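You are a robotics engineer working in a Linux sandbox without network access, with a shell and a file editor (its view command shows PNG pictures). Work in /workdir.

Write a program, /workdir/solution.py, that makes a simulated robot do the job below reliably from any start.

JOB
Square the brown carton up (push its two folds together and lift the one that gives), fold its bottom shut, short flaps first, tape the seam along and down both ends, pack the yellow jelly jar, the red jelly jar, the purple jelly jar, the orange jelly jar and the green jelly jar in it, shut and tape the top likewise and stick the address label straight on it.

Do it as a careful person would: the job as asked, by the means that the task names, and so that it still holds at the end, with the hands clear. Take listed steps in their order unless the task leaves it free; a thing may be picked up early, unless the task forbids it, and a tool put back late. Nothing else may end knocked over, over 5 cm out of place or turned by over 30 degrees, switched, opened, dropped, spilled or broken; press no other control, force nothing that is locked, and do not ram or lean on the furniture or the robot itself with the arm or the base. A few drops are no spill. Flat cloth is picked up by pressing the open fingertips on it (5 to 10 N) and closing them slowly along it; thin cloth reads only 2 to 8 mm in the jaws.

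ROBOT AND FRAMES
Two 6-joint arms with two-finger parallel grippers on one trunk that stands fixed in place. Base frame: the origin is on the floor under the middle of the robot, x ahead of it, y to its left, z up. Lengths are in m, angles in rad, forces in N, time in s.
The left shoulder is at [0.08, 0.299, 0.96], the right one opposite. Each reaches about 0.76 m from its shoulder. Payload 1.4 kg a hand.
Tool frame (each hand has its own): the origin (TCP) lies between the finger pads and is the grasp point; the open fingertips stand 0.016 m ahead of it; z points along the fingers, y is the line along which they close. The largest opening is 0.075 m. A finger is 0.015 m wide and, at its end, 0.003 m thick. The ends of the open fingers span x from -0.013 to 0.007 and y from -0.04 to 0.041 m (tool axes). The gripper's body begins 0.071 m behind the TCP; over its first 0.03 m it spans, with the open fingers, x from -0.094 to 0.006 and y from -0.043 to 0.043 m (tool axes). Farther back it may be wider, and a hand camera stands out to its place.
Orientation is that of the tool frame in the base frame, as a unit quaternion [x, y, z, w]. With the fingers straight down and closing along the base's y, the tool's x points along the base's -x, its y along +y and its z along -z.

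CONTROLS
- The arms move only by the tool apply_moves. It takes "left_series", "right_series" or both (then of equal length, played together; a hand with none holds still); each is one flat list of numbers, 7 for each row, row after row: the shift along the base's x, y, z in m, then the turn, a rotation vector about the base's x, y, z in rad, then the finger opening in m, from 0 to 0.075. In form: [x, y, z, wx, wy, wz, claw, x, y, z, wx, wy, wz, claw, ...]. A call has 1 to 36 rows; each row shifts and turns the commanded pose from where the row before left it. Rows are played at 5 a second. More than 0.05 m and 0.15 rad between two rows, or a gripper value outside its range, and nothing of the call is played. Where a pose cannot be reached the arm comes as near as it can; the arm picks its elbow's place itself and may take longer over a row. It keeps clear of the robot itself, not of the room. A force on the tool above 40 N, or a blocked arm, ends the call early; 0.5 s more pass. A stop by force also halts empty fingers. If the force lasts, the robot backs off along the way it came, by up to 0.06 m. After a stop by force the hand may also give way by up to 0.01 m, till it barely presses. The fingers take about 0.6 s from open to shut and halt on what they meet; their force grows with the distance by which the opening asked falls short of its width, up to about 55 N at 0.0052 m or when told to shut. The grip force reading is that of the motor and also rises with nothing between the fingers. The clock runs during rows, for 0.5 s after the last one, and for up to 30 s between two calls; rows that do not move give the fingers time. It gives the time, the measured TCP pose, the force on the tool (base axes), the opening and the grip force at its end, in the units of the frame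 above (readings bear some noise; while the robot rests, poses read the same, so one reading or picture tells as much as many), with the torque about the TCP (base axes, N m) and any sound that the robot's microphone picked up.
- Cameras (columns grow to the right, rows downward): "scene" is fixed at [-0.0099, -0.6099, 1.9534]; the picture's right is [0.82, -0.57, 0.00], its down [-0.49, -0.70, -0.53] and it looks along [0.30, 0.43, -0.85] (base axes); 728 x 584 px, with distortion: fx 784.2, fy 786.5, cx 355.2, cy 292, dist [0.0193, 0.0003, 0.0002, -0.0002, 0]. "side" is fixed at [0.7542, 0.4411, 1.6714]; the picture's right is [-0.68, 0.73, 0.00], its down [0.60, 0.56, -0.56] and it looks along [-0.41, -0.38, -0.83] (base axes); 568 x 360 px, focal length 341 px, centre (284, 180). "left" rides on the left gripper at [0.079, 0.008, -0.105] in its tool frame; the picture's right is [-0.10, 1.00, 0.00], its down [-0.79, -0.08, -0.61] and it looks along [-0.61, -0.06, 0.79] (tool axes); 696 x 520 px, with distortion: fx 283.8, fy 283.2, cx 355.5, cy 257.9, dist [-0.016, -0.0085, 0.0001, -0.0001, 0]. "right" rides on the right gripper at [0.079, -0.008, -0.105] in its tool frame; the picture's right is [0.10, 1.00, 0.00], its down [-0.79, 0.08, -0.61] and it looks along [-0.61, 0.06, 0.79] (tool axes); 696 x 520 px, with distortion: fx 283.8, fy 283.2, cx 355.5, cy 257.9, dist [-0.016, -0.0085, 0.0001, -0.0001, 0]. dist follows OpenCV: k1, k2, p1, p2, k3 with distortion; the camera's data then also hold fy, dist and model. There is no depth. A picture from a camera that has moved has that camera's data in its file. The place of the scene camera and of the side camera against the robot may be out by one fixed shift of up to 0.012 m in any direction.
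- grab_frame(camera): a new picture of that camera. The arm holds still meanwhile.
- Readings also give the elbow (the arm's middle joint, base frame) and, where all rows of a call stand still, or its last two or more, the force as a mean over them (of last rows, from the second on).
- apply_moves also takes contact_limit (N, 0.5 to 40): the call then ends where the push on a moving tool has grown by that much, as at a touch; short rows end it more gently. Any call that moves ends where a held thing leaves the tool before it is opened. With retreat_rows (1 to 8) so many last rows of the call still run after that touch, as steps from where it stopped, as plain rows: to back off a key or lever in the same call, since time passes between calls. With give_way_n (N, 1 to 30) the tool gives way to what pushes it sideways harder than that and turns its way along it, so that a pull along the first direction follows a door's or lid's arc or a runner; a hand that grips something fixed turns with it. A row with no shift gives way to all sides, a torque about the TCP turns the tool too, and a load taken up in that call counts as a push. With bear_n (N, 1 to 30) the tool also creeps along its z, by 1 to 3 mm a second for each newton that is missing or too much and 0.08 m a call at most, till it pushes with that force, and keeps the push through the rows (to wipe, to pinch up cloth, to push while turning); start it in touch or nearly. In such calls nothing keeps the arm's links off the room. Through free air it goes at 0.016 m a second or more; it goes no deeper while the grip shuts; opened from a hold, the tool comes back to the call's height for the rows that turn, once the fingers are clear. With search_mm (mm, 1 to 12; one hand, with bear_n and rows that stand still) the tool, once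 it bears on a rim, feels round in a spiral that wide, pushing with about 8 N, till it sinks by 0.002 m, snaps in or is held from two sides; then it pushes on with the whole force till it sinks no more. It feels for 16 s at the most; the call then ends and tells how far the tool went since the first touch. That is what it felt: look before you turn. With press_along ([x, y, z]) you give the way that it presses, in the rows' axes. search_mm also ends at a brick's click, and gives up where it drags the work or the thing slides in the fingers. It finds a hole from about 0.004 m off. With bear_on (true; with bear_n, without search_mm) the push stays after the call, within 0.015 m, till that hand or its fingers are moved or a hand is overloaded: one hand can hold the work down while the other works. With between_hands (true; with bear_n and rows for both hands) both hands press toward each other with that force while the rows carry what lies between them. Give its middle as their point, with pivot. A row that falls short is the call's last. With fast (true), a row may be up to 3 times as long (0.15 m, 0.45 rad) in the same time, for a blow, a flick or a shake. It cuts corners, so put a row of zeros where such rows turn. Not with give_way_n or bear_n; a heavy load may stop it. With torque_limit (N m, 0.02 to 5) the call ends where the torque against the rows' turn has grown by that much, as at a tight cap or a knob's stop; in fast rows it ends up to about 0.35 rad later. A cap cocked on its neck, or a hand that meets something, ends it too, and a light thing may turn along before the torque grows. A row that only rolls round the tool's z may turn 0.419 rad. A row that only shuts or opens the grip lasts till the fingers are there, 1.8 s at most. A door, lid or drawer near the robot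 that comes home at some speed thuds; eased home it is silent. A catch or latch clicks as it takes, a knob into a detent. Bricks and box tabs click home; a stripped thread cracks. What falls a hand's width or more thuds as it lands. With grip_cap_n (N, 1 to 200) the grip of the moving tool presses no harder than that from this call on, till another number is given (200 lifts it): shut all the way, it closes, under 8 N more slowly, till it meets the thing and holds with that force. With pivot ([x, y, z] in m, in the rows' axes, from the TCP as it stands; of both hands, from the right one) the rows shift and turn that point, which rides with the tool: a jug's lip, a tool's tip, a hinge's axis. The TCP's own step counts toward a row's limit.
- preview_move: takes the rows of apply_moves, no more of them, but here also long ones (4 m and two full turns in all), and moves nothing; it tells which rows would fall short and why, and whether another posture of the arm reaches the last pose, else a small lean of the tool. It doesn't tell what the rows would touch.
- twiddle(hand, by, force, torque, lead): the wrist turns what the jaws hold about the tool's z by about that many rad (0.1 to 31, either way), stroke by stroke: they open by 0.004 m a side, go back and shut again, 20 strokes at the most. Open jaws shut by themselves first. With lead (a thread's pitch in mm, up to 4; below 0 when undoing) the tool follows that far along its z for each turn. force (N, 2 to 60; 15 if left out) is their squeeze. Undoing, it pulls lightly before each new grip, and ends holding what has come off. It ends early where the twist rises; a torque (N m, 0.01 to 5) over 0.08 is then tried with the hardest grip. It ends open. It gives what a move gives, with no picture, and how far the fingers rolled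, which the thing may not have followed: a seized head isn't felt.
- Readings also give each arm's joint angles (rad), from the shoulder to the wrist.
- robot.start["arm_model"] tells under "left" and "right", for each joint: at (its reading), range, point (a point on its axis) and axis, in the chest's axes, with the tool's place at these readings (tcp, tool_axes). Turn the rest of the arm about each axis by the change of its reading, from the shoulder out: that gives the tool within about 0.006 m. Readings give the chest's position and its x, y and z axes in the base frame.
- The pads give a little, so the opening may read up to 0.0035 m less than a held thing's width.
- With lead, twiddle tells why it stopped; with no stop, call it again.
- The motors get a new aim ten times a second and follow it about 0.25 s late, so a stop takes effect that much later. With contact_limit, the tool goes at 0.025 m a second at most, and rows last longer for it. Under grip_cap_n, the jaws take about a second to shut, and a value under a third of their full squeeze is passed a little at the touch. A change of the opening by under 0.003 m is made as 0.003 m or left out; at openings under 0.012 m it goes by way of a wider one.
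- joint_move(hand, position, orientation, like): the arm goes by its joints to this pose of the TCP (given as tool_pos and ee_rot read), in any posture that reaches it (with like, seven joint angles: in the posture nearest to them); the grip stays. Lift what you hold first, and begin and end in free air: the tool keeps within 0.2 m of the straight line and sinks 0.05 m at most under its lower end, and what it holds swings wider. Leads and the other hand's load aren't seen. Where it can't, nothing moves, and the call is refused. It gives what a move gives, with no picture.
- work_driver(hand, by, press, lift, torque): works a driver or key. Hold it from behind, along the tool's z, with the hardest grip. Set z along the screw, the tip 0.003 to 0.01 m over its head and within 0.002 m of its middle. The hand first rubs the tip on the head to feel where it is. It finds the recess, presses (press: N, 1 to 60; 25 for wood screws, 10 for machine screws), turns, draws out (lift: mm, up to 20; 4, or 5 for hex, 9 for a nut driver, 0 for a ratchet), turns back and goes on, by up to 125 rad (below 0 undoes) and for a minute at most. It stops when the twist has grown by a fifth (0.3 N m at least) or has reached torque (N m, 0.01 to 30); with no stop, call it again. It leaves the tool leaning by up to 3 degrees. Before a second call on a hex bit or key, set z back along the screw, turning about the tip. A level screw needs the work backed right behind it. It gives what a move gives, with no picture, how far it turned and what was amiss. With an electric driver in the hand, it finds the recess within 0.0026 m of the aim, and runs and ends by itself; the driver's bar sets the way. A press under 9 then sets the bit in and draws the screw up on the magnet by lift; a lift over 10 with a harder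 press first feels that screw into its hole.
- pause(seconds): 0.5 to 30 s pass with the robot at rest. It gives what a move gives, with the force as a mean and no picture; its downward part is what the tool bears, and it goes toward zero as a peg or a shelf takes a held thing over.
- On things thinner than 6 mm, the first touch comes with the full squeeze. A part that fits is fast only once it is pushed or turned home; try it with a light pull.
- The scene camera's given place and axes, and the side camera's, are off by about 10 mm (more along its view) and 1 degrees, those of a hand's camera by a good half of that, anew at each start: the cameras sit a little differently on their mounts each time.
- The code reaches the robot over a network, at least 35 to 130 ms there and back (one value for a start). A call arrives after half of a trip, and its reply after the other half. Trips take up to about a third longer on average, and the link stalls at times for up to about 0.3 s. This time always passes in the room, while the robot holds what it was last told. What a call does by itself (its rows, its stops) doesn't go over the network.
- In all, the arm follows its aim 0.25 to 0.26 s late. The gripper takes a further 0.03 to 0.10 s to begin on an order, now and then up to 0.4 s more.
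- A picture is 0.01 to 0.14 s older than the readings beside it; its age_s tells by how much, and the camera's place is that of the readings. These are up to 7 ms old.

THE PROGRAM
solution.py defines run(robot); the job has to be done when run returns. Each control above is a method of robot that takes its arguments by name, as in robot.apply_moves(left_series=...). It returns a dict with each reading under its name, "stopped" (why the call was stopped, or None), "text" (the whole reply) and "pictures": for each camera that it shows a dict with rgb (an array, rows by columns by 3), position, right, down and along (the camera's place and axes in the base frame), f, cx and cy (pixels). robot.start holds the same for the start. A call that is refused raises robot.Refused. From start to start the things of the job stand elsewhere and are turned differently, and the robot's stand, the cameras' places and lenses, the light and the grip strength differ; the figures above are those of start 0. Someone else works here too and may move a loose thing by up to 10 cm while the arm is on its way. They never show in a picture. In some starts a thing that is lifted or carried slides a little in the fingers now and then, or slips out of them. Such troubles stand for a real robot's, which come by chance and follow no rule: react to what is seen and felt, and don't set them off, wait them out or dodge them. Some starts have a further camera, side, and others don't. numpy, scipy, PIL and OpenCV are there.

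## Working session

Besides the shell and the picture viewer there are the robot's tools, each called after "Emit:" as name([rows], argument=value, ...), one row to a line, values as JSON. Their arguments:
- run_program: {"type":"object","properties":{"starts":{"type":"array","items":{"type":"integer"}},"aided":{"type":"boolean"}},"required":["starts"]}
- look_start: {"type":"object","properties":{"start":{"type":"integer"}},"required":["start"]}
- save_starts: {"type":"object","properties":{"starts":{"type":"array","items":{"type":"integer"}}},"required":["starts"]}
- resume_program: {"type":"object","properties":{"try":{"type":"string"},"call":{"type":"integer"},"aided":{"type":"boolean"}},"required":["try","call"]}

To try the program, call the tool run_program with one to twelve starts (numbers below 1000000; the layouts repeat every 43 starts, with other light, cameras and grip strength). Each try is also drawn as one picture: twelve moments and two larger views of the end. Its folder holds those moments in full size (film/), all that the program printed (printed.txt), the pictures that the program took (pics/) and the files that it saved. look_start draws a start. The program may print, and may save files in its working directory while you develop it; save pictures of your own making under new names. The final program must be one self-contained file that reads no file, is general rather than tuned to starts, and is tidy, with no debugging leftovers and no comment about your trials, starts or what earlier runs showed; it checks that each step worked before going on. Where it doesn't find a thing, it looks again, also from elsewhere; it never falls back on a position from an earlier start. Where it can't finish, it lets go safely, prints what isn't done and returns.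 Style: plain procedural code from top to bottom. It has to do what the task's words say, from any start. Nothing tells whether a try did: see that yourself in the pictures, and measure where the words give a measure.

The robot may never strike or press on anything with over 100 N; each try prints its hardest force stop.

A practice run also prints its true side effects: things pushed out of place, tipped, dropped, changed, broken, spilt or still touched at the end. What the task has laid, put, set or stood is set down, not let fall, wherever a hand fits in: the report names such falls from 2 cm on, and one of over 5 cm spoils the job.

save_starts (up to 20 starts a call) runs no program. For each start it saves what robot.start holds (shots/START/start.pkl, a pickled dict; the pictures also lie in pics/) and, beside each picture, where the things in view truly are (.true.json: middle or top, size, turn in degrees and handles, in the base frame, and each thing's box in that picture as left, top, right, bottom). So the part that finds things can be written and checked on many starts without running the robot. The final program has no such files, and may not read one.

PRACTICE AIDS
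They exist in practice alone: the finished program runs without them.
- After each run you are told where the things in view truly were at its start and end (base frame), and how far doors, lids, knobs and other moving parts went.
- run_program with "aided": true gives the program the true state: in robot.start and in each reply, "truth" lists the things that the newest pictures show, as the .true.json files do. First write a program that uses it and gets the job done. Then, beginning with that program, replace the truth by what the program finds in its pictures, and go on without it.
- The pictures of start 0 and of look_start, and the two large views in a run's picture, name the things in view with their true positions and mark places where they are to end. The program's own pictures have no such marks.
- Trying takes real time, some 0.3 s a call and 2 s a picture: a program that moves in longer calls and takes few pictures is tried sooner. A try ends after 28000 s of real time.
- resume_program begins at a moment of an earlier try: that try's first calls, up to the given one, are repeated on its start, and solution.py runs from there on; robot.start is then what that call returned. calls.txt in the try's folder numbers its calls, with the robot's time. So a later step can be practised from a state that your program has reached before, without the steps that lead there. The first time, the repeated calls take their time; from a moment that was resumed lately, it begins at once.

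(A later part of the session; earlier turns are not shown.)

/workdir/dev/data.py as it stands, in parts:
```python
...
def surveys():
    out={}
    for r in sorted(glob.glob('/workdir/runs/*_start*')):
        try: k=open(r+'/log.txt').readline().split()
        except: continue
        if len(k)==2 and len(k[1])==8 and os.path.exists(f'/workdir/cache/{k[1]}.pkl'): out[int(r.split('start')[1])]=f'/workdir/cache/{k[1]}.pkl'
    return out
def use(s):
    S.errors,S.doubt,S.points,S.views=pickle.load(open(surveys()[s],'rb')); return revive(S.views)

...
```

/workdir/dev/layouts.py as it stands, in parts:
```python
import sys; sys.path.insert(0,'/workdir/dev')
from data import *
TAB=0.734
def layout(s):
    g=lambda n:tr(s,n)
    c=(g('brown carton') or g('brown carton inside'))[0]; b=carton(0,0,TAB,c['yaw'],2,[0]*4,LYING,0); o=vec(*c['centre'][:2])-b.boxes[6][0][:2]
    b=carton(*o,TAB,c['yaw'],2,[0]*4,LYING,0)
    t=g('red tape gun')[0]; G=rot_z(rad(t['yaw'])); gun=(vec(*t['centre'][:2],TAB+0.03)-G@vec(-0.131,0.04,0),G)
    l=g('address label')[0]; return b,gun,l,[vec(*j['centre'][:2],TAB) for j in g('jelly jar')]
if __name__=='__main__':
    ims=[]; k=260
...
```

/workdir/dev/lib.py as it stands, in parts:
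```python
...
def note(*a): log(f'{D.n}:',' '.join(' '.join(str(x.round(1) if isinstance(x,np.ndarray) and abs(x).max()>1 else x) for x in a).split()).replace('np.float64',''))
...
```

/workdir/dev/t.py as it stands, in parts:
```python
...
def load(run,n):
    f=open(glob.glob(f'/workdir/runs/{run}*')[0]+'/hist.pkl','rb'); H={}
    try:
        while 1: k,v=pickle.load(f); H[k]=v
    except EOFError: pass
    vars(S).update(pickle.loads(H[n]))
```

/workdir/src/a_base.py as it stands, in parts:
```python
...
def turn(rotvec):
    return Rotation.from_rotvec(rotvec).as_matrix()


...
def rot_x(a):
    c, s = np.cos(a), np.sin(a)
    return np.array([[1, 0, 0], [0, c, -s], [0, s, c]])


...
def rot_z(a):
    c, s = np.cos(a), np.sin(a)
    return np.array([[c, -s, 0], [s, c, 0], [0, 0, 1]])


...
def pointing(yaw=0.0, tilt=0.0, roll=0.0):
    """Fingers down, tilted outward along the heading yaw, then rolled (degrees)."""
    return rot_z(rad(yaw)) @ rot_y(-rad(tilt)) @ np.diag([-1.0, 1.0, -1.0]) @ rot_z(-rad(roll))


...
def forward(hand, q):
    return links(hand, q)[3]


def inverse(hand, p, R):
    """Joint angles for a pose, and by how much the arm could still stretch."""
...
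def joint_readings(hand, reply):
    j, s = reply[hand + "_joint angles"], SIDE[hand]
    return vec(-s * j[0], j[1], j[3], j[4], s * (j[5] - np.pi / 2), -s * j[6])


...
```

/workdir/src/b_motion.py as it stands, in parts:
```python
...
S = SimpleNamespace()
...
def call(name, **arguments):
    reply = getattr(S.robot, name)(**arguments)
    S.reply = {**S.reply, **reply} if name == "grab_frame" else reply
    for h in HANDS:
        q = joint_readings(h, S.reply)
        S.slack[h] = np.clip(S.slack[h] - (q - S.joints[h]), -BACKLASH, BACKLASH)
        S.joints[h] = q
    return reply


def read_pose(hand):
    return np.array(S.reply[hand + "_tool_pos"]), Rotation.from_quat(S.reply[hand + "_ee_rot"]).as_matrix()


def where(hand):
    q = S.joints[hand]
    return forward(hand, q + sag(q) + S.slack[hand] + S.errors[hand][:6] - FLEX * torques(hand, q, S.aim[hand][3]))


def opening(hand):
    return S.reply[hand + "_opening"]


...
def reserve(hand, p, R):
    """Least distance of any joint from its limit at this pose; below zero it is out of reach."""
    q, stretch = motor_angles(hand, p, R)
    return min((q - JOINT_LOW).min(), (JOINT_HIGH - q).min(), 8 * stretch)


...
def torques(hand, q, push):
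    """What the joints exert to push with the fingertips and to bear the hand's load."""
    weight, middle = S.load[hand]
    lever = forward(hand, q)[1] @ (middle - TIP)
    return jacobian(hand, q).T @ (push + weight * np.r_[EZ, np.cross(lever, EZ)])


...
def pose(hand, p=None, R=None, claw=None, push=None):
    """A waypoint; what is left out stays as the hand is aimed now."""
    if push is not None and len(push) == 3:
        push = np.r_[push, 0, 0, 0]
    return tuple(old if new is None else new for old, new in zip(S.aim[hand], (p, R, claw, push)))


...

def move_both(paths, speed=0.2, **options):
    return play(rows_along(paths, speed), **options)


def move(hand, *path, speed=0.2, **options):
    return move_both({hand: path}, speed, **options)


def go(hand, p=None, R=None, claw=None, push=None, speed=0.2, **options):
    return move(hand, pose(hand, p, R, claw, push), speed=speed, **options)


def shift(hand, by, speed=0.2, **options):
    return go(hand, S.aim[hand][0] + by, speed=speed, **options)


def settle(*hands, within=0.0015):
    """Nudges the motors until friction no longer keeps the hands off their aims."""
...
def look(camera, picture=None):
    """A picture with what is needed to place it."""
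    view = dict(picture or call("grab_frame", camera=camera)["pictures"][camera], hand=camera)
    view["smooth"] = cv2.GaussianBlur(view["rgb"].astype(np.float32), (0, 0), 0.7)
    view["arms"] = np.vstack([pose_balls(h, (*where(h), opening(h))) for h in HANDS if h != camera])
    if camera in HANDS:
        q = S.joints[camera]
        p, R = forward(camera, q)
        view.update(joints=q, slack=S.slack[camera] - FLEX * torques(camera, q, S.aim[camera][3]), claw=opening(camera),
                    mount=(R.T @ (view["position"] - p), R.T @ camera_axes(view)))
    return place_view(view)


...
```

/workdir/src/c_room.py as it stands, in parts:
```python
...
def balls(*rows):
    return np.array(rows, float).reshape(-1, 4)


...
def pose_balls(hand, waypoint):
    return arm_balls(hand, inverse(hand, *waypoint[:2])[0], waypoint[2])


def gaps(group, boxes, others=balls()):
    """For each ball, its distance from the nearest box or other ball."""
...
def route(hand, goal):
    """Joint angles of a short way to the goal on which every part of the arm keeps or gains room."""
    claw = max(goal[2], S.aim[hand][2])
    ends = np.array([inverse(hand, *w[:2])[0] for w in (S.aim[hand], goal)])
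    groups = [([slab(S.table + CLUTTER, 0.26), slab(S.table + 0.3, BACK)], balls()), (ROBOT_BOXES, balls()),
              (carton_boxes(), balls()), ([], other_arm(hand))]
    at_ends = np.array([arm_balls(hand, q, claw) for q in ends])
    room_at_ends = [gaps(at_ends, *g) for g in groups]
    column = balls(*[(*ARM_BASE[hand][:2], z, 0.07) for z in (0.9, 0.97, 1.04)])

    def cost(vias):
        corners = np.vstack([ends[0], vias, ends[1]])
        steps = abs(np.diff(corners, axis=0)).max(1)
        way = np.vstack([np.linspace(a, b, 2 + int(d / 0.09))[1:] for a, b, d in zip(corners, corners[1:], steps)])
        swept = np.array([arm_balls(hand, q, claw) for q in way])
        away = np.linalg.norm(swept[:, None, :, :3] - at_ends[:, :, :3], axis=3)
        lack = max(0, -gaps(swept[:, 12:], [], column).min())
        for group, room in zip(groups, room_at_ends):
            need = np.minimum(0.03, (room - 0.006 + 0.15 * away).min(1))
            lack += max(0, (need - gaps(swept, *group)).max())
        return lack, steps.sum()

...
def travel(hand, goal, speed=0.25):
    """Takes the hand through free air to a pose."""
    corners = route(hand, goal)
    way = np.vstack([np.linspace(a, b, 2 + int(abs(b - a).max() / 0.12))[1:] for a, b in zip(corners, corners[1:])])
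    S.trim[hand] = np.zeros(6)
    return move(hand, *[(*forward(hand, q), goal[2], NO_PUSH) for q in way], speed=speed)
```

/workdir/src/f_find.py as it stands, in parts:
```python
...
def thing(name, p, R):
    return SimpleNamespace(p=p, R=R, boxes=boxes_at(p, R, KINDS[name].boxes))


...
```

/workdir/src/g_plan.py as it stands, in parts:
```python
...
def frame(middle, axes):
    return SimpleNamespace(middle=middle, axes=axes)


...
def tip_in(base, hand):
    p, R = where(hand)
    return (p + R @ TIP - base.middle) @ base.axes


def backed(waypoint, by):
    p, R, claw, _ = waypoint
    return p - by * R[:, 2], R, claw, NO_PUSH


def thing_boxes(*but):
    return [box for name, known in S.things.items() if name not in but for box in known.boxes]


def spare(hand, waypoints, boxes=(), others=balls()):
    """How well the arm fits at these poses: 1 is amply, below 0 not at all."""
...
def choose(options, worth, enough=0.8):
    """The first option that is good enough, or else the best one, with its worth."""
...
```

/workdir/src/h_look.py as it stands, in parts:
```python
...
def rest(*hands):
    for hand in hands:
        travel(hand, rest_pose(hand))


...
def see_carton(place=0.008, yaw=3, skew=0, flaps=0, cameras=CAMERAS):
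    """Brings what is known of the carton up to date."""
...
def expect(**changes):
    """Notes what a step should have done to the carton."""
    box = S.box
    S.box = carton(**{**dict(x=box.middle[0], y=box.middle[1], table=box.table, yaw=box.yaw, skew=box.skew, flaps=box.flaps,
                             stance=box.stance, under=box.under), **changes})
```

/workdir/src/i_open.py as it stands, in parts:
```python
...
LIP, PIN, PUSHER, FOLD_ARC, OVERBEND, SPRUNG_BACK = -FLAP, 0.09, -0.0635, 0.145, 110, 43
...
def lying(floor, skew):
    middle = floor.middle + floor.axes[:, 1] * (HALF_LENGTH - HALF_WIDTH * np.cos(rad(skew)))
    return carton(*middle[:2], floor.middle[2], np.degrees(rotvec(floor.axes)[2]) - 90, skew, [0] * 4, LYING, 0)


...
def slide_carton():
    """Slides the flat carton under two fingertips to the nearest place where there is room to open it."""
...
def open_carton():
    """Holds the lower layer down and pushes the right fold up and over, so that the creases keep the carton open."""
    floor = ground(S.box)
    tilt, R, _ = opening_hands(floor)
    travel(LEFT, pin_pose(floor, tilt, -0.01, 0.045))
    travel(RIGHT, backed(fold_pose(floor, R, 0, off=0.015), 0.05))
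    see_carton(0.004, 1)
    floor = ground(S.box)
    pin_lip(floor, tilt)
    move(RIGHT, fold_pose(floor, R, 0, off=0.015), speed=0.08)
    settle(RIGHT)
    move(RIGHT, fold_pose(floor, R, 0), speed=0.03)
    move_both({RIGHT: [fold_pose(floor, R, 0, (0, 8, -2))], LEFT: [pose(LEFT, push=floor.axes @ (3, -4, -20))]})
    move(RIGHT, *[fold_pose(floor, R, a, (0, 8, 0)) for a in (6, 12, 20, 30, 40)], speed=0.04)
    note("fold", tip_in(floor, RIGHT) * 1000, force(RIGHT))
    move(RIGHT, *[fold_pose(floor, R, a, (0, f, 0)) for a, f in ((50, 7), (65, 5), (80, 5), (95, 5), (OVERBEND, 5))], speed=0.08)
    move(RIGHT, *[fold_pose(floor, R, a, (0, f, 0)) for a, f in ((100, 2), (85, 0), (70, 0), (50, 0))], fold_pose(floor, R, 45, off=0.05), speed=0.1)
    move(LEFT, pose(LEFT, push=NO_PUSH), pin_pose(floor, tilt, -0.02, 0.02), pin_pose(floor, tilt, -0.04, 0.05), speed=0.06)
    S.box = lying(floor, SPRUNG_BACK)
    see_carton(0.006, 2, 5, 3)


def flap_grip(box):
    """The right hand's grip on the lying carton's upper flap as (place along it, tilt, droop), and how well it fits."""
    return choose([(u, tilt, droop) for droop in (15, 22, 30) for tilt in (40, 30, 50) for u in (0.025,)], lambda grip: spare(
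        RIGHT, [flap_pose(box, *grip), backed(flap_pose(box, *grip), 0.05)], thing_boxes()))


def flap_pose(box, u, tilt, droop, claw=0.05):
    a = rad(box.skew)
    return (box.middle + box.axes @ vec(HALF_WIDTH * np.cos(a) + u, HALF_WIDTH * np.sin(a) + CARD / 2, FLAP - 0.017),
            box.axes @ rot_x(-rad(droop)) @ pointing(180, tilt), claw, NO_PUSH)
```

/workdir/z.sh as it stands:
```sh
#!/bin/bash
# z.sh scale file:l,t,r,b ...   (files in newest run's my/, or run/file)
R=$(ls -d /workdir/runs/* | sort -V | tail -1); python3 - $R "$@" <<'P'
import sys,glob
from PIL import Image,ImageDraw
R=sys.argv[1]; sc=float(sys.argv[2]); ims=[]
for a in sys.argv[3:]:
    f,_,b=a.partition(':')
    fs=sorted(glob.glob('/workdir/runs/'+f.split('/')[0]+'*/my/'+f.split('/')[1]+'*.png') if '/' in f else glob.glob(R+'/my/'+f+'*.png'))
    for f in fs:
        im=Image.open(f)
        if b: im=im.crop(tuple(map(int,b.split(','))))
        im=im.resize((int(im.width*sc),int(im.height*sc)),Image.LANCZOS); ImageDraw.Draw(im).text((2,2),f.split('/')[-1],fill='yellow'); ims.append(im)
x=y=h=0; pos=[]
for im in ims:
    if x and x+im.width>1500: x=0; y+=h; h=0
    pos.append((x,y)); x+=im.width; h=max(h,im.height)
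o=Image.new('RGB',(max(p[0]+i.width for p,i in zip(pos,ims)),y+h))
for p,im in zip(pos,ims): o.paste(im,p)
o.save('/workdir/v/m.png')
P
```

```bash
cd /workdir && python3 - <<'E'
s=open('src/i_open.py').read()
a=s.index("def flap_grip")
s=s[:a]+'''def flap_pose(base, skew, u, tilt, droop=0, claw=0.05):
    """The right hand on the long flap at +w, its jaws turned out of the flap's plane by droop."""
    place = vec(HALF_WIDTH * np.cos(rad(skew)) + u, HALF_WIDTH * np.sin(rad(skew)) + CARD / 2, FLAP - 0.017)
    return base.middle + base.axes @ place, base.axes @ rot_x(-rad(droop)) @ pointing(180, tilt), claw, NO_PUSH


def flap_grip(box):
    """The grip on the lying carton's upper flap as (place along it, tilt, droop), and how well it fits."""
    def worth(grip):
        goal = flap_pose(box, box.skew, *grip)
        return spare(RIGHT, [goal, backed(goal, 0.05)], thing_boxes())

    return choose([(0.025, tilt, droop) for droop in (12, 20, 30) for tilt in (40, 30, 50)], worth)


def body(box):
    return box.middle - box.axes[:, 2] * WALL / 2


def aloft(box, over, yaw, pitch, gap):
    """The carton's frame, tipped by pitch from standing, with its body over a place and its lowest corner by gap above the table."""
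    corners = (np.vstack([m + (CORNERS * half) @ A.T for m, A, half in box.boxes]) - box.middle) @ box.axes
    axes = rot_z(rad(yaw)) @ rot_x(rad(pitch))
    return frame(vec(*(over + axes[:, 2] * WALL / 2)[:2], S.table + gap - (corners @ axes[2]).min()), axes)


def holds(hand, least, most):
    return least < opening(hand) < most and S.reply[hand + "_gripper_force"] > 10


def stand_up(place, yaw):
    """Takes the lying carton by its upper flap, swings it under the hand and sets it down on its far end; the hand keeps hold."""
    grip, _ = flap_grip(S.box)
    travel(RIGHT, backed(flap_pose(S.box, S.box.skew, *grip), 0.05))
    see_carton(0.004, 1, 2, 2, (RIGHT, SCENE))
    box, (u, tilt, droop) = S.box, grip
    move(RIGHT, flap_pose(box, box.skew, *grip), speed=0.08)
    shift(RIGHT, 0.008 * EZ, speed=0.02, claw=0.0)
    shift(RIGHT, 0.012 * EZ, speed=0.03)
    note("flap", opening(RIGHT), S.reply["right_gripper_force"])
    goal = vec(*place, 0) + rot_z(rad(yaw)) @ (HALF_WIDTH * vec(-np.cos(rad(box.skew)), 1 - np.sin(rad(box.skew)), 0))
    steps = [aloft(box, body(box) + share * (goal - body(box)), box.yaw + share * (yaw - box.yaw), pitch * (90 - droop), gap)
             for share, pitch, gap in ((0, 1, 0.003), (0.1, 0.85, 0.03), (0.4, 0.55, 0.035), (0.8, 0.2, 0.035), (1, 0, 0.03), (1, 0, 0.012), (1, 0, -0.001))]
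    path = [flap_pose(step, box.skew, u, tilt, claw=0.0) for step in steps]
    move(RIGHT, *path[:-1], speed=0.1)
    settle(RIGHT)
    move(RIGHT, path[-1], speed=0.03)
    expect(x=goal[0], y=goal[1], yaw=yaw, stance=STANDING)
    see_carton(0.008, 3, 4, 4)
'''
open('src/i_open.py','w').write(s)
s=open('src/b_motion.py').read()
s=s.replace('''def shift(hand, by, speed=0.2, **options):
    return go(hand, S.aim[hand][0] + by, speed=speed, **options)''','''def shift(hand, by, **options):
    return go(hand, S.aim[hand][0] + by, **options)''')
open('src/b_motion.py','w').write(s)
E
cat > src/j_close.py <<'E'


# ---------------------------------------------------------------- folding the flaps shut

LEFT_FLAP, RIGHT_FLAP, NEAR_FLAP, FAR_FLAP = range(4)
ACROSS_FLAT, ACROSS_WIDE, ENDWISE = pointing(90, 25, 90), pointing(90, 25), pointing(180, 55)
STRADDLE, ROOF_FORCE = -0.028, 16


def at(u, w, z, R, claw=0.0, push=(0, 0, 0)):
    return on(S.box, (u, w, z), R, claw, push)


def on_flap(flap, angle, r, along, R, press, off=0.006, claw=0.0):
    """Fingertips on the outside of a flap that stands at this angle, r from its crease; of open jaws, the outer one."""
    out, a = (-EX, EX, -EY, EY)[flap], rad(angle)
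    crease = out * HALF_LENGTH - CARD * EZ + along * EY if flap < NEAR_FLAP else out * HALF_WIDTH + along * EX
    face, lies = out * np.cos(a) + EZ * np.sin(a), EZ * np.cos(a) - out * np.sin(a)
    return at(*crease + r * lies + off * face - out * claw / 2, R, claw, -press * face)


def set_flap(flap, angle):
    expect(flaps=np.where(np.arange(4) == flap, angle, S.box.flaps))


def square_up():
    """While the right hand holds the far wall, the left one pushes the left flap round till the corners are square."""
    def pusher(skew, off, press):
        a = rad(skew)
        out = vec(-np.sin(a), np.cos(a), 0)
        return at(*vec(-HALF_LENGTH - 0.06 * np.cos(a), HALF_WIDTH - 0.06 * np.sin(a), 0.05) + off * out, ACROSS_FLAT, 0.0, -press * out)

    skew = S.box.skew
    middle = S.box.middle + S.box.axes @ (HALF_WIDTH * vec(np.cos(rad(skew)), np.sin(rad(skew)) - 1, 0))
    standing = S.box
    expect(x=middle[0], y=middle[1], skew=90)
    squared, first, S.box = S.box, pusher(skew, 0.04, 0), standing
    travel(LEFT, first)
    S.box = squared
    move(LEFT, pusher(skew + 5, 0.008, 1), pusher((skew + 90) / 2 + 5, 0.008, 3), pusher(90, 0.008, 4), speed=0.05)


def fold_left_flap():
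    move(LEFT, *[on_flap(LEFT_FLAP, a, 0.055, 0.018, ACROSS_FLAT, 3) for a in range(15, 91, 15)], speed=0.05)
    move(LEFT, at(-0.07, 0.015, 0.012, ACROSS_FLAT, push=(0, 0, -1)), at(-0.085, 0, 0.008, pointing(90, 25, 45), push=(0, 0, -2)),
         at(-0.092, 0, 0.004, ACROSS_WIDE, push=(0, 0, -3)), at(-0.092, 0, -0.003, ACROSS_WIDE, push=(0, 0, -8)), speed=0.04)
    set_flap(LEFT_FLAP, 85)


def let_go_of_flap():
    move(RIGHT, *[pose(RIGHT, claw=0.03)] * 3)
    shift(RIGHT, 0.012 * EZ - 0.05 * S.aim[RIGHT][1][:, 2], speed=0.08)


def fold_right_flap():
    """Folds it by its end, then takes a new hold near its crease, where the left hand will not be."""
    travel(RIGHT, on_flap(RIGHT_FLAP, S.box.flaps[RIGHT_FLAP], 0.062, 0, ENDWISE, 0, 0.03))
    move(RIGHT, *[on_flap(RIGHT_FLAP, a, r, 0, ENDWISE, 3) for a, r in ((0, 0.062), (15, 0.062), (30, 0.06), (45, 0.06), (60, 0.06), (85, 0.048), (100, 0.045))
                  if a >= S.box.flaps[RIGHT_FLAP] - 5], speed=0.05)
    move(RIGHT, on_flap(RIGHT_FLAP, 55, 0.04, 0, ENDWISE, 0, 0.015), on_flap(RIGHT_FLAP, 55, 0.028, 0, ENDWISE, 0, 0.012),
         on_flap(RIGHT_FLAP, 80, 0.028, 0, ENDWISE, 4), on_flap(RIGHT_FLAP, 100, 0.028, 0, ENDWISE, 7), speed=0.04)
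    set_flap(RIGHT_FLAP, 90)


def hold_short_flaps():
    """The left hand takes over both short flaps, one under each finger."""
    move(LEFT, on_flap(LEFT_FLAP, 50, 0.04, 0, ACROSS_WIDE, 0, 0.02), at(-0.085, -0.015, 0.06, ACROSS_WIDE), speed=0.06)
    move(LEFT, on_flap(LEFT_FLAP, 45, 0.068, STRADDLE, ACROSS_WIDE, 0, 0.02, WIDE), speed=0.05)
    move(LEFT, *[on_flap(LEFT_FLAP, a, 0.069, STRADDLE, ACROSS_WIDE, f, claw=WIDE) for a, f in ((55, 1), (70, 2), (80, 2), (90, 2))],
         at(0, STRADDLE, -0.005, ACROSS_WIDE, WIDE, (0, 0, -4)), speed=0.04)
    move(RIGHT, at(0.1, 0, 0.02, ENDWISE), at(0.15, 0.02, 0.06, ENDWISE, 0.04), speed=0.07)
    set_flap(LEFT_FLAP, 90)


def bend_far_flap():
    """The right hand takes the far flap by its end and turns it over the short ones."""
    R = pointing(180, 70)
    goal = at(*vec(0.088, 0.077, 0.052) + R @ TIP, R, 0.04)
    move(RIGHT, backed(goal, 0.06), goal, speed=0.08)
    move(RIGHT, *[pose(RIGHT, claw=0.0)] * 3)
    note("far flap", opening(RIGHT), S.reply["right_gripper_force"])
    (p, R), crease, u = where(RIGHT), S.box.middle + HALF_WIDTH * S.box.axes[:, 1], S.box.axes[:, 0]
    move(RIGHT, *[(crease + turn(u * a) @ (p - crease), turn(u * a) @ R, 0.0, np.r_[-2 * EZ, u * (0.35 - 0.1 * np.sin(a))]) for a in rad([15, 30, 45])],
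         speed=0.04)
    set_flap(FAR_FLAP, 45)


def bend_near_flap(u):
    """The left hand pushes the near flap in with its near finger, while the right hand holds the carton against it."""
    def near_finger(angle, off, tilt, press, up=0.0):
        p, R, claw, push = on_flap(NEAR_FLAP, angle, 0.058, u, pointing(90, tilt, -90), press, off, WIDE)
        return p + EZ * (up + WIDE / 2 * np.sin(rad(tilt))), R, claw, push

    move(LEFT, at(0, STRADDLE, 0.01, ACROSS_WIDE, WIDE), at(0, STRADDLE - 0.02, 0.05, ACROSS_WIDE, WIDE), at(0, STRADDLE - 0.04, 0.1, ACROSS_WIDE, WIDE), speed=0.06)
    move(LEFT, near_finger(0, 0.02, 22, 0, 0.047), near_finger(0, 0.02, 22, 0), speed=0.1)
    settle(LEFT)
    hold, paths = S.aim[RIGHT], {LEFT: [], RIGHT: []}
    for angle, press, tilt in ((0, 1, 20), (10, 4, 18), (20, 5.5, 16), (30, 6, 14), (40, 6, 12), (48, 6, 10)):
        p, R, _, push = step = near_finger(angle, 0.004, tilt, press)
        level, lever = push[:3] * (1, 1, 0), (p - hold[0]) * (1, 1, 0)
        paths[LEFT].append(step)
        paths[RIGHT].append((*hold[:3], hold[3] - np.r_[level, np.cross(lever, level)]))
    move_both(paths, speed=0.04)


def press_roof(u, tilt):
    """The left hand presses both long flaps down, shutting its jaws as their edges come together."""
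    claw = WIDE
    for z in (0.035, 0.025, 0.015, 0.005, 0.004):
        height = tip_in(S.box, LEFT)[2]
        claw = min(claw, 2 * (HALF_WIDTH - np.sqrt(max(0.05 ** 2 - (height - 0.004) ** 2, 0))))
        move(LEFT, at(u, 0, z, pointing(90, tilt + 60 * z, -90), claw, (0, 0, -ROOF_FORCE + 60 * z)), speed=0.04)
    note("roof", tip_in(S.box, LEFT) * 1000)
    expect(flaps=[90] * 4)


def close_flaps():
    """Short flaps first, then the long ones; the left hand ends holding them down near the left end."""
    if S.box.skew < 85:
        square_up()
    else:
        travel(LEFT, on_flap(LEFT_FLAP, S.box.flaps[LEFT_FLAP], 0.055, 0.018, ACROSS_FLAT, 0, 0.03))
    fold_left_flap()
    if S.aim[RIGHT][2] == 0:
        let_go_of_flap()
    see_carton(0.008, 3, 1, (8, 4, 3, 3))
    fold_right_flap()
    see_carton(0.005, 2, 0, (5, 5, 2, 2))
    hold_short_flaps()
    see_carton(0.005, 2, 0, (5, 5, 2, 2))
    bend_far_flap()
    bend_near_flap(-0.01)
    move_both({LEFT: [at(-0.01, 0, 0.042, pointing(90, 7, -90), WIDE, (0, 1.5, -12))], RIGHT: [pose(RIGHT, push=NO_PUSH)]}, speed=0.04)
    move(RIGHT, *[pose(RIGHT, claw=0.014)] * 2)
    shift(RIGHT, S.box.axes @ (0.05, 0, 0.012), speed=0.06)
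    press_roof(-0.01, 3)
    shift(RIGHT, S.box.axes @ (0.03, 0, 0.05))
    see_carton(0.006, 3, 0, (0, 0, 3, 3))
    move(LEFT, at(-0.01, 0, 0.03, pointing(90, 5, -90), 0.06, (0, 0, -6)), at(-0.01, 0, 0.065, pointing(90, 9, -90), WIDE),
         at(-0.065, 0, 0.065, pointing(90, 12, -90), WIDE), speed=0.06)
    settle(LEFT)
    move(LEFT, at(-0.065, 0, 0.042, pointing(90, 10, -90), WIDE, (0, 0, -12)), speed=0.04)
    press_roof(-0.065, 7)
    see_carton(0.005, 2, 0, (0, 0, 3, 3))
E
cat > solution.py <<'E'
import sys; sys.path.insert(0,'/workdir/dev')
from lib import *
@main
def run(robot):
    init(robot)
    slide_carton()
    open_carton()
    stand_up((0.425,0.02),-128)
    close_flaps()
E
cat > dev/dry.py <<'E'
"dry run of solution.py on a kinematic stand-in: catches reach problems and typos"
import sys,os,pickle,glob,shutil,re
os.makedirs('/tmp/dry/my',exist_ok=True); os.chdir('/tmp/dry'); [os.remove(f) for f in glob.glob('*.*')]
sys.path.insert(0,'/workdir/dev'); import lib; from lib import *
class Fake:
    class Refused(Exception): pass
    def __init__(s,n):
        s.start=pickle.load(open(f'/workdir/shots/{n}/start.pkl','rb')); s.r=dict(s.start); s.t=0; s.pics=s.start['pictures']; s.r.pop('pictures'); s.r['truth']=[]; s.r['stopped']=None; s.r['heard']='rip snap'
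    def sync(s):
        for h in HANDS:
            p,R=S.command[h]; q=inverse(h,p,R)[0]
            if S.aim[h][3].any() or S.load[h][0]: q=q-torques(h,q,S.aim[h][3])/STIFFNESS
            k=SIDE[h]; p,R=forward(h,q)
            s.r[h+'_joint angles']=[-k*q[0],q[1],0,q[2],q[3],k*q[4]+np.pi/2,-k*q[5]]; s.r[h+'_tool_pos']=p.tolist(); s.r[h+'_ee_rot']=Rotation.from_matrix(R).as_quat().tolist(); s.r[h+'_opening']=S.aim[h][2]; S.joints[h]=q
        S.reply=s.r
    def apply_moves(s,**k): s.r['time_s']+=0.5+max(len(v) for n,v in k.items() if 'series' in n)/35; return s.r
    def joint_move(s,**k): return s.r
    def pause(s,**k): return s.r
    def grab_frame(s,camera): return {**s.r,'pictures':{camera:s.pics[camera]}}
F=Fake(os.environ.get("START",17)); _p=lib._play; W={}
def _play(rows,**k):
    fn=[f.function for f in inspect.stack(0)[2:] if f.function not in('move','move_both','go','shift','settle','play')][0]
    for h,v in rows.items():
        for i in list(range(0,len(v),3))+[len(v)-1]:
            o=rows[OTHER[h]][i] if OTHER[h] in rows else S.aim[OTHER[h]]; g=pose_balls(h,v[i])
            m=W.setdefault((fn,h[0]),[9]*4)
            for j,x in enumerate((reserve(h,*v[i][:2]),gaps(g,ROBOT_BOXES).min(),gaps(g,[],pose_balls(OTHER[h],o)).min(),gaps(g,thing_boxes()).min())): m[j]=min(m[j],x)
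    r=_p(rows,**k); F.sync(); return r
lib._play=_play; _i=lib.init
def init(*a,**k): _i(*a,**k); F.sync()
lib.init=init
lib._call=lambda name,**a: F.r if name=='grab_frame' else getattr(F,name)(**a)
lib.call=lib._call; lib.snap=lambda:None
lib.see_carton=lambda *a,**k:None; lib.holds=lambda *a:True; lib.see_thing=lambda *a,**k:0.0
def report(): return ' '.join(f"{f}.{h}[{'r%.2f '%m[0]*int(m[0]<0.15)}{'R%.0f '%(m[1]*1e3)*int(m[1]<0)}{'O%.0f '%(m[2]*1e3)*int(m[2]<0)}{'B%.0f'%(m[3]*1e3)*int(m[3]<0.003)}]" for (f,h),m in W.items() if m[0]<0.15 or min(m[1:3])<0 or m[3]<0.003)
if __name__=='__main__':
    g={}; exec(open(sys.argv[1] if len(sys.argv)>1 else '/workdir/solution.py').read(),g); g['run'](F)
    t=open('log.txt').read() if os.path.exists('log.txt') else ''
    print(t if os.environ.get('V') else '\n'.join([l for l in t.split('\n') if '!' in l or 'FAIL' in l or l[:3]=='end'][-6:])); print(report())
E
cat > /tmp/pre.py <<'E'
import sys; sys.path.insert(0,'/workdir/dev')
from layouts import *
s=17; use(s); b,gun,l,J=layout(s); S.table=TAB; S.errors[SCENE]=np.zeros(6)
pickle.dump(dict(errors=S.errors,box=b,table=TAB,things={GUN:thing(GUN,*gun),LABEL:thing(LABEL,vec(*l['centre'][:2],TAB+0.075),rot_z(rad((l['yaw']+180)%180-90)))}),open(surveys()[s]+'2','wb')); print(surveys()[s])
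E
f=$(python3 /tmp/pre.py); python3 dev/dry.py; rm ${f}2
```

```text
  !reserve left -2.62 [ 3.03 -0.26  0.99  4.15 -0.03  2.27]
FAIL Trouble('reach') play:42 < move_both:151 < move:155 < travel:100 < square_up:38 < close_flaps:120 < run:9 < run:102
end 0 52
travel.r[r0.14 O-23 ] stand_up.r[O-33 ]
```

```bash
cd /workdir && python3 - <<'E'
s=open('src/c_room.py').read()
s=s.replace("""    column = balls(*[(*ARM_BASE[hand][:2], z, 0.07) for z in (0.9, 0.97, 1.04)])
""","")
s=s.replace("""        lack = max(0, -gaps(swept[:, 12:], [], column).min())
""","""        outward = np.einsum("nbi,in->nb", swept[:, 12:, :2] - ARM_BASE[hand][:2], [np.cos(way[:, 0]), np.sin(way[:, 0])])
        lack = max(0, (0.06 + swept[:, 12:, 3] - outward).max())
""")
open('src/c_room.py','w').write(s)
s=open('src/i_open.py').read()
s=s.replace("""    S.box = lying(floor, SPRUNG_BACK)
    see_carton""","""    S.box = lying(floor, SPRUNG_BACK)
    rest(LEFT)
    see_carton""")
open('src/i_open.py','w').write(s)
E
f=$(python3 /tmp/pre.py); python3 dev/dry.py; rm ${f}2
```

```text
end 0 127
travel.l[r0.05 ] travel.r[r0.14 ] square_up.l[r0.11 ] close_flaps.l[r0.13 ] press_roof.l[r0.13 ]
```

Emit:
run_program(starts=[17,0,2,9], aided=true)

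```text
start 17: the program ran to its end; ended at 67 s after 25 calls; force stops 0; side effects: none; picture: runs/103_start17/film.png
truly, at the start (base frame, m): brown carton middle [0.445, 0.085, 0.742], turned -90.0 degrees; jelly jar middle [0.331, 0.439, 0.772], turned 65.0 degrees; brown carton inside top [0.4, 0.085, 0.818], turned -90.0 degrees; jelly jar middle [0.409, 0.342, 0.772], turned -115.0 degrees; jelly jar middle [0.426, 0.441, 0.772], turned -154.0 degrees; jelly jar middle [0.51, -0.43, 0.772], turned -110.0 degrees; jelly jar middle [0.369, -0.496, 0.772], turned 27.0 degrees; address label middle [0.54, 0.305, 0.815], turned -90.0 degrees; red tape gun middle [0.489, -0.303, 0.769], turned 5.0 degrees; parcel twine middle [0.61, -0.49, 0.778], turned -90.0 degrees; brown carton right bottom flap middle [0.36, -0.1, 0.744], turned to -0.0 degrees (shut 90.0, open 0.0); gift tag box middle [0.57, 0.535, 0.755], turned -82.0 degrees; brown carton right wall middle [0.445, -0.1, 0.744], turned to 2.0 degrees (shut 90.0, open 0.0); brown carton back bottom flap middle [0.356, -0.065, 0.751], turned to 0.0 degrees (shut 90.0, open 0.0); brown carton back wall middle [0.445, -0.065, 0.751], turned to 178.0 degrees (shut 90.0, open 0.0); label feeder middle [0.566, 0.305, 0.777], turned -90.0 degrees
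truly, at the end (base frame, m): brown carton middle [0.445, 0.085, 0.742], turned -90.0 degrees; jelly jar middle [0.331, 0.439, 0.772], turned 65.0 degrees; brown carton inside top [0.4, 0.085, 0.818], turned -90.0 degrees; jelly jar middle [0.409, 0.342, 0.772], turned -115.0 degrees; jelly jar middle [0.426, 0.441, 0.772], turned -154.0 degrees; jelly jar middle [0.51, -0.43, 0.772], turned -110.0 degrees; jelly jar middle [0.369, -0.496, 0.772], turned 27.0 degrees; address label middle [0.54, 0.305, 0.815], turned -90.0 degrees; red tape gun middle [0.489, -0.303, 0.769], turned 5.0 degrees; brown carton right bottom flap middle [0.36, -0.1, 0.744], turned to -0.0 degrees (shut 90.0, open 0.0); brown carton right wall middle [0.445, -0.1, 0.744], turned to 2.0 degrees (shut 90.0, open 0.0); brown carton back bottom flap middle [0.356, -0.065, 0.751], turned to 0.0 degrees (shut 90.0, open 0.0); brown carton back wall middle [0.445, -0.065, 0.751], turned to 178.0 degrees (shut 90.0, open 0.0); brown carton right top flap middle [0.53, -0.1, 0.744], turned to -0.0 degrees (shut 90.0, open 0.0); brown carton back top flap middle [0.534, -0.065, 0.751], turned to 0.0 degrees (shut 90.0, open 0.0); brown carton left bottom flap middle [0.36, 0.12, 0.748], turned to 0.0 degrees (shut 90.0, open 0.0)
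truly, parts that move: brown carton right bottom flap turns from 90 (shut) to 0 (open) degrees: -0 at the start, -0 to -0 on the way, -0 at the end; brown carton right wall turns from 90 (shut) to 0 (open) degrees: 2 at the start, 2 to 2 on the way, 2 at the end; brown carton back bottom flap turns from 90 (shut) to 0 (open) degrees: 0 at the start, 0 to 0 on the way, 0 at the end; brown carton back wall turns from 90 (shut) to 0 (open) degrees: 178 at the start, 178 to 178 on the way, 178 at the end; brown carton left bottom flap turns from 90 (shut) to 0 (open) degrees: 0 at the start, 0 to 0 on the way, 0 at the end; brown carton left wall turns from 90 (shut) to 0 (open) degrees: 2 at the start, 2 to 2 on the way, 2 at the end; brown carton front bottom flap turns from 90 (shut) to 0 (open) degrees: 0 at the start, 0 to 0 on the way, 0 at the end; brown carton left top flap turns from 90 (shut) to 0 (open) degrees: 0 at the start, 0 to 0 on the way, 0 at the end

start 0: the program ran to its end; ended at 138 s after 54 calls; force stops 0; side effects: none; picture: runs/103_start0/film.png
truly, at the start (base frame, m): brown carton middle [0.471, 0.103, 0.742], turned -99.0 degrees; jelly jar middle [0.396, 0.29, 0.772], turned 55.0 degrees; brown carton inside top [0.427, 0.11, 0.818], turned -99.0 degrees; jelly jar middle [0.346, 0.448, 0.772], turned -96.0 degrees; jelly jar middle [0.46, 0.433, 0.772], turned 130.0 degrees; jelly jar middle [0.391, -0.45, 0.772], turned 171.0 degrees; jelly jar middle [0.492, -0.428, 0.772], turned 122.0 degrees; address label middle [0.542, 0.301, 0.815], turned -89.0 degrees; brown carton left bottom flap middle [0.393, 0.151, 0.748], turned to 0.0 degrees (shut 90.0, open 0.0); brown carton front bottom flap middle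 [0.383, 0.117, 0.742], turned to 0.0 degrees (shut 90.0, open 0.0); brown carton left wall middle [0.477, 0.138, 0.748], turned to 2.0 degrees (shut 90.0, open 0.0); label feeder middle [0.568, 0.302, 0.777], turned -89.0 degrees; red tape gun middle [0.499, -0.254, 0.769], turned 5.0 degrees; brown carton left top flap middle [0.561, 0.124, 0.748], turned to 0.0 degrees (shut 90.0, open 0.0); parcel twine middle [0.61, -0.44, 0.778], turned -90.0 degrees; brown carton front top flap middle [0.559, 0.089, 0.742], turned to 0.0 degrees (shut 90.0, open 0.0)
truly, at the end (base frame, m): brown carton middle [0.471, 0.103, 0.742], turned -99.0 degrees; jelly jar middle [0.396, 0.29, 0.772], turned 55.0 degrees; brown carton inside top [0.427, 0.11, 0.818], turned -99.0 degrees; jelly jar middle [0.346, 0.448, 0.772], turned -96.0 degrees; jelly jar middle [0.46, 0.433, 0.772], turned 130.0 degrees; jelly jar middle [0.391, -0.45, 0.772], turned 171.0 degrees; jelly jar middle [0.492, -0.428, 0.772], turned 122.0 degrees; address label middle [0.542, 0.301, 0.815], turned -89.0 degrees; brown carton left bottom flap middle [0.393, 0.151, 0.748], turned to 0.0 degrees (shut 90.0, open 0.0); brown carton front bottom flap middle [0.383, 0.117, 0.742], turned to 0.0 degrees (shut 90.0, open 0.0); red tape gun middle [0.499, -0.254, 0.769], turned 5.0 degrees; brown carton right bottom flap middle [0.358, -0.066, 0.744], turned to -0.0 degrees (shut 90.0, open 0.0); brown carton left wall middle [0.477, 0.138, 0.748], turned to 2.0 degrees (shut 90.0, open 0.0); label feeder middle [0.568, 0.302, 0.777], turned -89.0 degrees; brown carton right wall middle [0.442, -0.08, 0.744], turned to 2.0 degrees (shut 90.0, open 0.0); brown carton back bottom flap middle [0.36, -0.031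, 0.751], turned to 0.0 degrees (shut 90.0, open 0.0)
truly, parts that move: brown carton left bottom flap turns from 90 (shut) to 0 (open) degrees: 0 at the start, 0 to 0 on the way, 0 at the end; brown carton front bottom flap turns from 90 (shut) to 0 (open) degrees: 0 at the start, 0 to 0 on the way, 0 at the end; brown carton left wall turns from 90 (shut) to 0 (open) degrees: 2 at the start, 2 to 2 on the way, 2 at the end; brown carton left top flap turns from 90 (shut) to 0 (open) degrees: 0 at the start, 0 to 0 on the way, 0 at the end; brown carton front top flap turns from 90 (shut) to 0 (open) degrees: 0 at the start, 0 to 0 on the way, 0 at the end; brown carton right bottom flap turns from 90 (shut) to 0 (open) degrees: -0 at the start, -0 to -0 on the way, -0 at the end; brown carton back bottom flap turns from 90 (shut) to 0 (open) degrees: 0 at the start, 0 to 0 on the way, 0 at the end; brown carton back wall turns from 90 (shut) to 0 (open) degrees: 178 at the start, 178 to 178 on the way, 178 at the end

start 2: the program ran to its end; ended at 114 s after 41 calls; force stops 0; side effects: none; picture: runs/103_start2/film.png
truly, at the start (base frame, m): brown carton middle [0.495, 0.085, 0.742], turned -90.0 degrees; jelly jar middle [0.414, 0.472, 0.772], turned -6.0 degrees; brown carton inside top [0.45, 0.085, 0.818], turned -90.0 degrees; jelly jar middle [0.374, 0.347, 0.772], turned 90.0 degrees; jelly jar middle [0.682, 0.167, 0.772], turned -81.0 degrees; jelly jar middle [0.408, -0.485, 0.772], turned -178.0 degrees; jelly jar middle [0.54, -0.455, 0.772], turned 132.0 degrees; address label middle [0.59, 0.305, 0.815], turned -90.0 degrees; brown carton back bottom flap middle [0.406, -0.065, 0.751], turned to 0.0 degrees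 (shut 90.0, open 0.0); brown carton right bottom flap middle [0.41, -0.1, 0.744], turned to -0.0 degrees (shut 90.0, open 0.0); brown carton front bottom flap middle [0.406, 0.085, 0.742], turned to 0.0 degrees (shut 90.0, open 0.0); brown carton back wall middle [0.495, -0.065, 0.751], turned to 178.0 degrees (shut 90.0, open 0.0); brown carton left bottom flap middle [0.41, 0.12, 0.748], turned to 0.0 degrees (shut 90.0, open 0.0); brown carton left wall middle [0.495, 0.12, 0.748], turned to 2.0 degrees (shut 90.0, open 0.0); brown carton back top flap middle [0.584, -0.065, 0.751], turned to 0.0 degrees (shut 90.0, open 0.0); brown carton front top flap middle [0.584, 0.085, 0.742], turned to 0.0 degrees (shut 90.0, open 0.0)
truly, at the end (base frame, m): brown carton middle [0.505, 0.093, 0.742], turned -95.0 degrees; jelly jar middle [0.414, 0.472, 0.772], turned -6.0 degrees; brown carton inside top [0.461, 0.097, 0.819], turned -95.0 degrees; jelly jar middle [0.374, 0.347, 0.772], turned 90.0 degrees; jelly jar middle [0.682, 0.167, 0.772], turned -81.0 degrees; jelly jar middle [0.408, -0.485, 0.772], turned -178.0 degrees; jelly jar middle [0.54, -0.455, 0.772], turned 132.0 degrees; address label middle [0.59, 0.305, 0.815], turned -90.0 degrees; brown carton back wall middle [0.493, -0.056, 0.751], turned to 178.0 degrees (shut 90.0, open 0.0); brown carton back bottom flap middle [0.404, -0.049, 0.751], turned to -0.0 degrees (shut 90.0, open 0.0); brown carton back top flap middle [0.582, -0.063, 0.751], turned to 0.0 degrees (shut 90.0, open 0.0); brown carton front bottom flap middle [0.416, 0.101, 0.742], turned to -0.0 degrees (shut 90.0, open 0.0); brown carton left wall middle [0.508, 0.128, 0.748], turned to 2.0 degrees (shut 90.0, open 0.0);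 brown carton left bottom flap middle [0.423, 0.135, 0.748], turned to 0.4 degrees (shut 90.0, open 0.0); brown carton front top flap middle [0.594, 0.086, 0.742], turned to 0.0 degrees (shut 90.0, open 0.0); brown carton left top flap middle [0.592, 0.122, 0.748], turned to 0.0 degrees (shut 90.0, open 0.0)
truly, parts that move: brown carton back bottom flap turns from 90 (shut) to 0 (open) degrees: 0 at the start, 0 to 0 on the way, -0 at the end; brown carton right bottom flap turns from 90 (shut) to 0 (open) degrees: -0 at the start, -0 to -0 on the way, 0 at the end; brown carton front bottom flap turns from 90 (shut) to 0 (open) degrees: 0 at the start, 0 to 0 on the way, -0 at the end; brown carton back wall turns from 90 (shut) to 0 (open) degrees: 178 at the start, 178 to 178 on the way, 178 at the end; brown carton left bottom flap turns from 90 (shut) to 0 (open) degrees: 0 at the start, 0 to 0.5 on the way, 0.4 at the end; brown carton left wall turns from 90 (shut) to 0 (open) degrees: 2 at the start, 2 to 2 on the way, 2 at the end; brown carton back top flap turns from 90 (shut) to 0 (open) degrees: 0 at the start, 0 to 0 on the way, 0 at the end; brown carton front top flap turns from 90 (shut) to 0 (open) degrees: 0 at the start, 0 to 0 on the way, 0 at the end

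start 9: the program ran to its end; ended at 66 s after 25 calls; force stops 0; side effects: none; picture: runs/103_start9/film.png
truly, at the start (base frame, m): brown carton middle [0.514, 0.071, 0.742], turned -89.0 degrees; jelly jar middle [0.685, 0.17, 0.772], turned -162.0 degrees; brown carton inside top [0.469, 0.07, 0.818], turned -89.0 degrees; jelly jar middle [0.431, 0.469, 0.772], turned 148.0 degrees; jelly jar middle [0.516, 0.43, 0.772], turned -135.0 degrees; jelly jar middle [0.407, -0.455, 0.772], turned -170.0 degrees; jelly jar middle [0.484, -0.506, 0.772], turned -65.0 degrees; address label middle [0.509, 0.27, 0.815], turned -99.0 degrees; red tape gun middle [0.546, -0.297, 0.769], turned 11.0 degrees; brown carton right bottom flap middle [0.43, -0.115, 0.744], turned to -0.0 degrees (shut 90.0, open 0.0); label feeder middle [0.535, 0.266, 0.777], turned -99.0 degrees; parcel twine middle [0.66, -0.54, 0.778], turned -90.0 degrees; brown carton back bottom flap middle [0.426, -0.08, 0.751], turned to 0.0 degrees (shut 90.0, open 0.0); gift tag box middle [0.62, 0.485, 0.755], turned -82.0 degrees
truly, at the end (base frame, m): brown carton middle [0.514, 0.071, 0.742], turned -89.0 degrees; jelly jar middle [0.685, 0.17, 0.772], turned -162.0 degrees; brown carton inside top [0.469, 0.07, 0.818], turned -89.0 degrees; jelly jar middle [0.431, 0.469, 0.772], turned 148.0 degrees; jelly jar middle [0.516, 0.43, 0.772], turned -135.0 degrees; jelly jar middle [0.407, -0.455, 0.772], turned -170.0 degrees; jelly jar middle [0.484, -0.506, 0.772], turned -65.0 degrees; address label middle [0.509, 0.27, 0.815], turned -99.0 degrees; brown carton right bottom flap middle [0.43, -0.115, 0.744], turned to -0.0 degrees (shut 90.0, open 0.0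); red tape gun middle [0.546, -0.297, 0.769], turned 11.0 degrees; brown carton back bottom flap middle [0.426, -0.08, 0.751], turned to 0.0 degrees (shut 90.0, open 0.0); brown carton right wall middle [0.515, -0.115, 0.744], turned to 2.0 degrees (shut 90.0, open 0.0); brown carton back wall middle [0.515, -0.079, 0.751], turned to 178.0 degrees (shut 90.0, open 0.0); brown carton right top flap middle [0.6, -0.114, 0.744], turned to -0.0 degrees (shut 90.0, open 0.0); brown carton back top flap middle [0.604, -0.079, 0.751], turned to 0.0 degrees (shut 90.0, open 0.0); label feeder middle [0.535, 0.266, 0.777], turned -99.0 degrees
truly, parts that move: brown carton right bottom flap turns from 90 (shut) to 0 (open) degrees: -0 at the start, -0 to -0 on the way, -0 at the end; brown carton back bottom flap turns from 90 (shut) to 0 (open) degrees: 0 at the start, 0 to 0 on the way, 0 at the end; brown carton left bottom flap turns from 90 (shut) to 0 (open) degrees: 0 at the start, 0 to 0 on the way, 0 at the end; brown carton front bottom flap turns from 90 (shut) to 0 (open) degrees: 0 at the start, 0 to 0 on the way, 0 at the end; brown carton left wall turns from 90 (shut) to 0 (open) degrees: 2 at the start, 2 to 2 on the way, 2 at the end; brown carton left top flap turns from 90 (shut) to 0 (open) degrees: 0 at the start, 0 to 0 on the way, 0 at the end; brown carton front top flap turns from 90 (shut) to 0 (open) degrees: 0 at the start, 0 to 0 on the way, 0 at the end; brown carton back wall turns from 90 (shut) to 0 (open) degrees: 178 at the start, 178 to 178 on the way, 178 at the end
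```

```bash
cd /workdir && cat > logs.sh <<'E'
#!/bin/bash
# logs of all tries of the newest run (or run $1)
P=${1:-$(ls runs | sort -V | tail -1 | cut -d_ -f1)}
for R in $(ls -d /workdir/runs/${P}_* | sort -V); do echo "== $(basename $R)"; grep -v '^/' $R/log.txt | grep -E "${G:-.}" | cut -c1-${W:-200} | tail -${N:-40}; done
E
chmod +x logs.sh; ./logs.sh
```

```text
== 103_start0
  !reserve left -0.03 [-0.15 -0.12  1.51  1.56 -0.09  0.67]
  !reserve right -0.05 [ 0.11 -0.12  1.52  1.58  0.14 -0.7 ]
  !reserve left -0.03 [-0.15 -0.12  1.51  1.56 -0.09  0.67]
  !reserve right -0.05 [ 0.11 -0.12  1.52  1.58  0.14 -0.7 ]
FAIL Trouble('not found: tape gun, address label, yellow, red, purple, orange, green, carton') survey:46 < init:92 < run:5 < run:102
end 54 138
== 103_start2
3: slide ((0.0), (0.0), 0) 1.3
8: see 0.69 (0.442,0.002) t1 y-92 s2 [0 0 0 0] | err[-1 1 0] y-0.3 t0
9: top [-61. 89.5 14.9]
12: lip [-78. 90.9 4.6]
13: lip [-76.5 91.3 6.4]
18: fold [-67.4 -96.6 101.1] [ 0.6 0.8 -1.3]
25: see 0.50 (0.438,0.020) t0 y-97 s20 [0 2 4 0] | err[-1 0 9] y-0.6 t0 rw2
28: see 0.55 (0.433,0.022) t0 y-98 s15 [2 4 4 3] | err[-3 0 13] y-2.0 t0
#29 [99] stand_up R[0.348 -0.07 0.786] e[-12 -5 12] r1 F[0 -1 1] o50 g0 right hand out of reach,:row 4 (row 4: the arm would meet the robot's body; short by 0.013 m and 0.0 rad)
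31: flap 0.0 31.2
38: see 0.26 (0.503,0.040) t0 y-129 s29 [-6 13 4 2] | err[-32 -13 125] y-32.4 t0
41: see 0.34 (0.637,-0.041) t2 y-103 s14 [ 1 -1 1 11] | err[17 137 126] y-6.8 t0
FAIL Trouble('the carton is not to be seen') see_carton:57 < stand_up:162 < run:8 < run:102
end 41 109
== 103_start9
  !reserve left -0.07 [-0.13 -0.11  1.48  1.61 -0.16  0.67]
  !reserve right -0.1 [ 0.12 -0.11  1.48  1.63  0.1  -0.68]
FAIL Trouble('reach') play:42 < move_both:151 < move:155 < travel:100 < rest:15 < look_around:26 < survey:44 < init:92 < run:5 < run:102
end 25 65
== 103_start17
  !reserve left -0.07 [-0.15 -0.12  1.52  1.6  -0.14  0.62]
  !reserve right -0.15 [ 0.11 -0.12  1.52  1.69  0.08 -0.58]
FAIL Trouble('reach') play:42 < move_both:151 < move:155 < travel:100 < rest:15 < look_around:26 < survey:44 < init:92 < run:5 < run:102
end 25 67
```

```bash
cd /workdir && ls runs/103_start2/film runs/103_start2/my | tr '\n' ' '; cat runs/103_start2/calls.txt | cut -c1-90 | sed -n 9,20p; ./z.sh 0.7 '103_start2/006' '103_start2/007' '103_start2/008'
```

```text
runs/103_start2/film: 00_0s.png 01_35s.png 02_41s.png 03_50s.png 04_56s.png 05_68s.png 06_83s.png 07_95s.png 08_95s.png 09_107s.png 10_110s.png 11_114s.png  runs/103_start2/my: 003_scene.pkl 003_scene.png 006_left.pkl 006_left.png 007_right.pkl 007_right.png 008_scene.pkl 008_scene.png 008_track.pkl 023_left.pkl 023_left.png 024_right.pkl 024_right.png 025_scene.pkl 025_scene.png 025_track.pkl 027_right.pkl 027_right.png 028_scene.pkl 028_scene.png 028_track.pkl 036_left.pkl 036_left.png 037_right.pkl 037_right.png 038_scene.pkl 038_scene.png 038_track.pkl 039_left.pkl 039_left.png 040_right.pkl 040_right.png 041_scene.pkl 041_scene.png 041_track.pkl 9 48.3 s apply_moves
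10 50.0 s apply_moves
11 51.0 s apply_moves
12 52.0 s apply_moves
13 53.5 s apply_moves
14 54.9 s apply_moves
15 55.9 s apply_moves
16 57.1 s apply_moves
17 58.2 s apply_moves
18 61.6 s apply_moves
19 65.1 s apply_moves
20 68.0 s apply_moves
```

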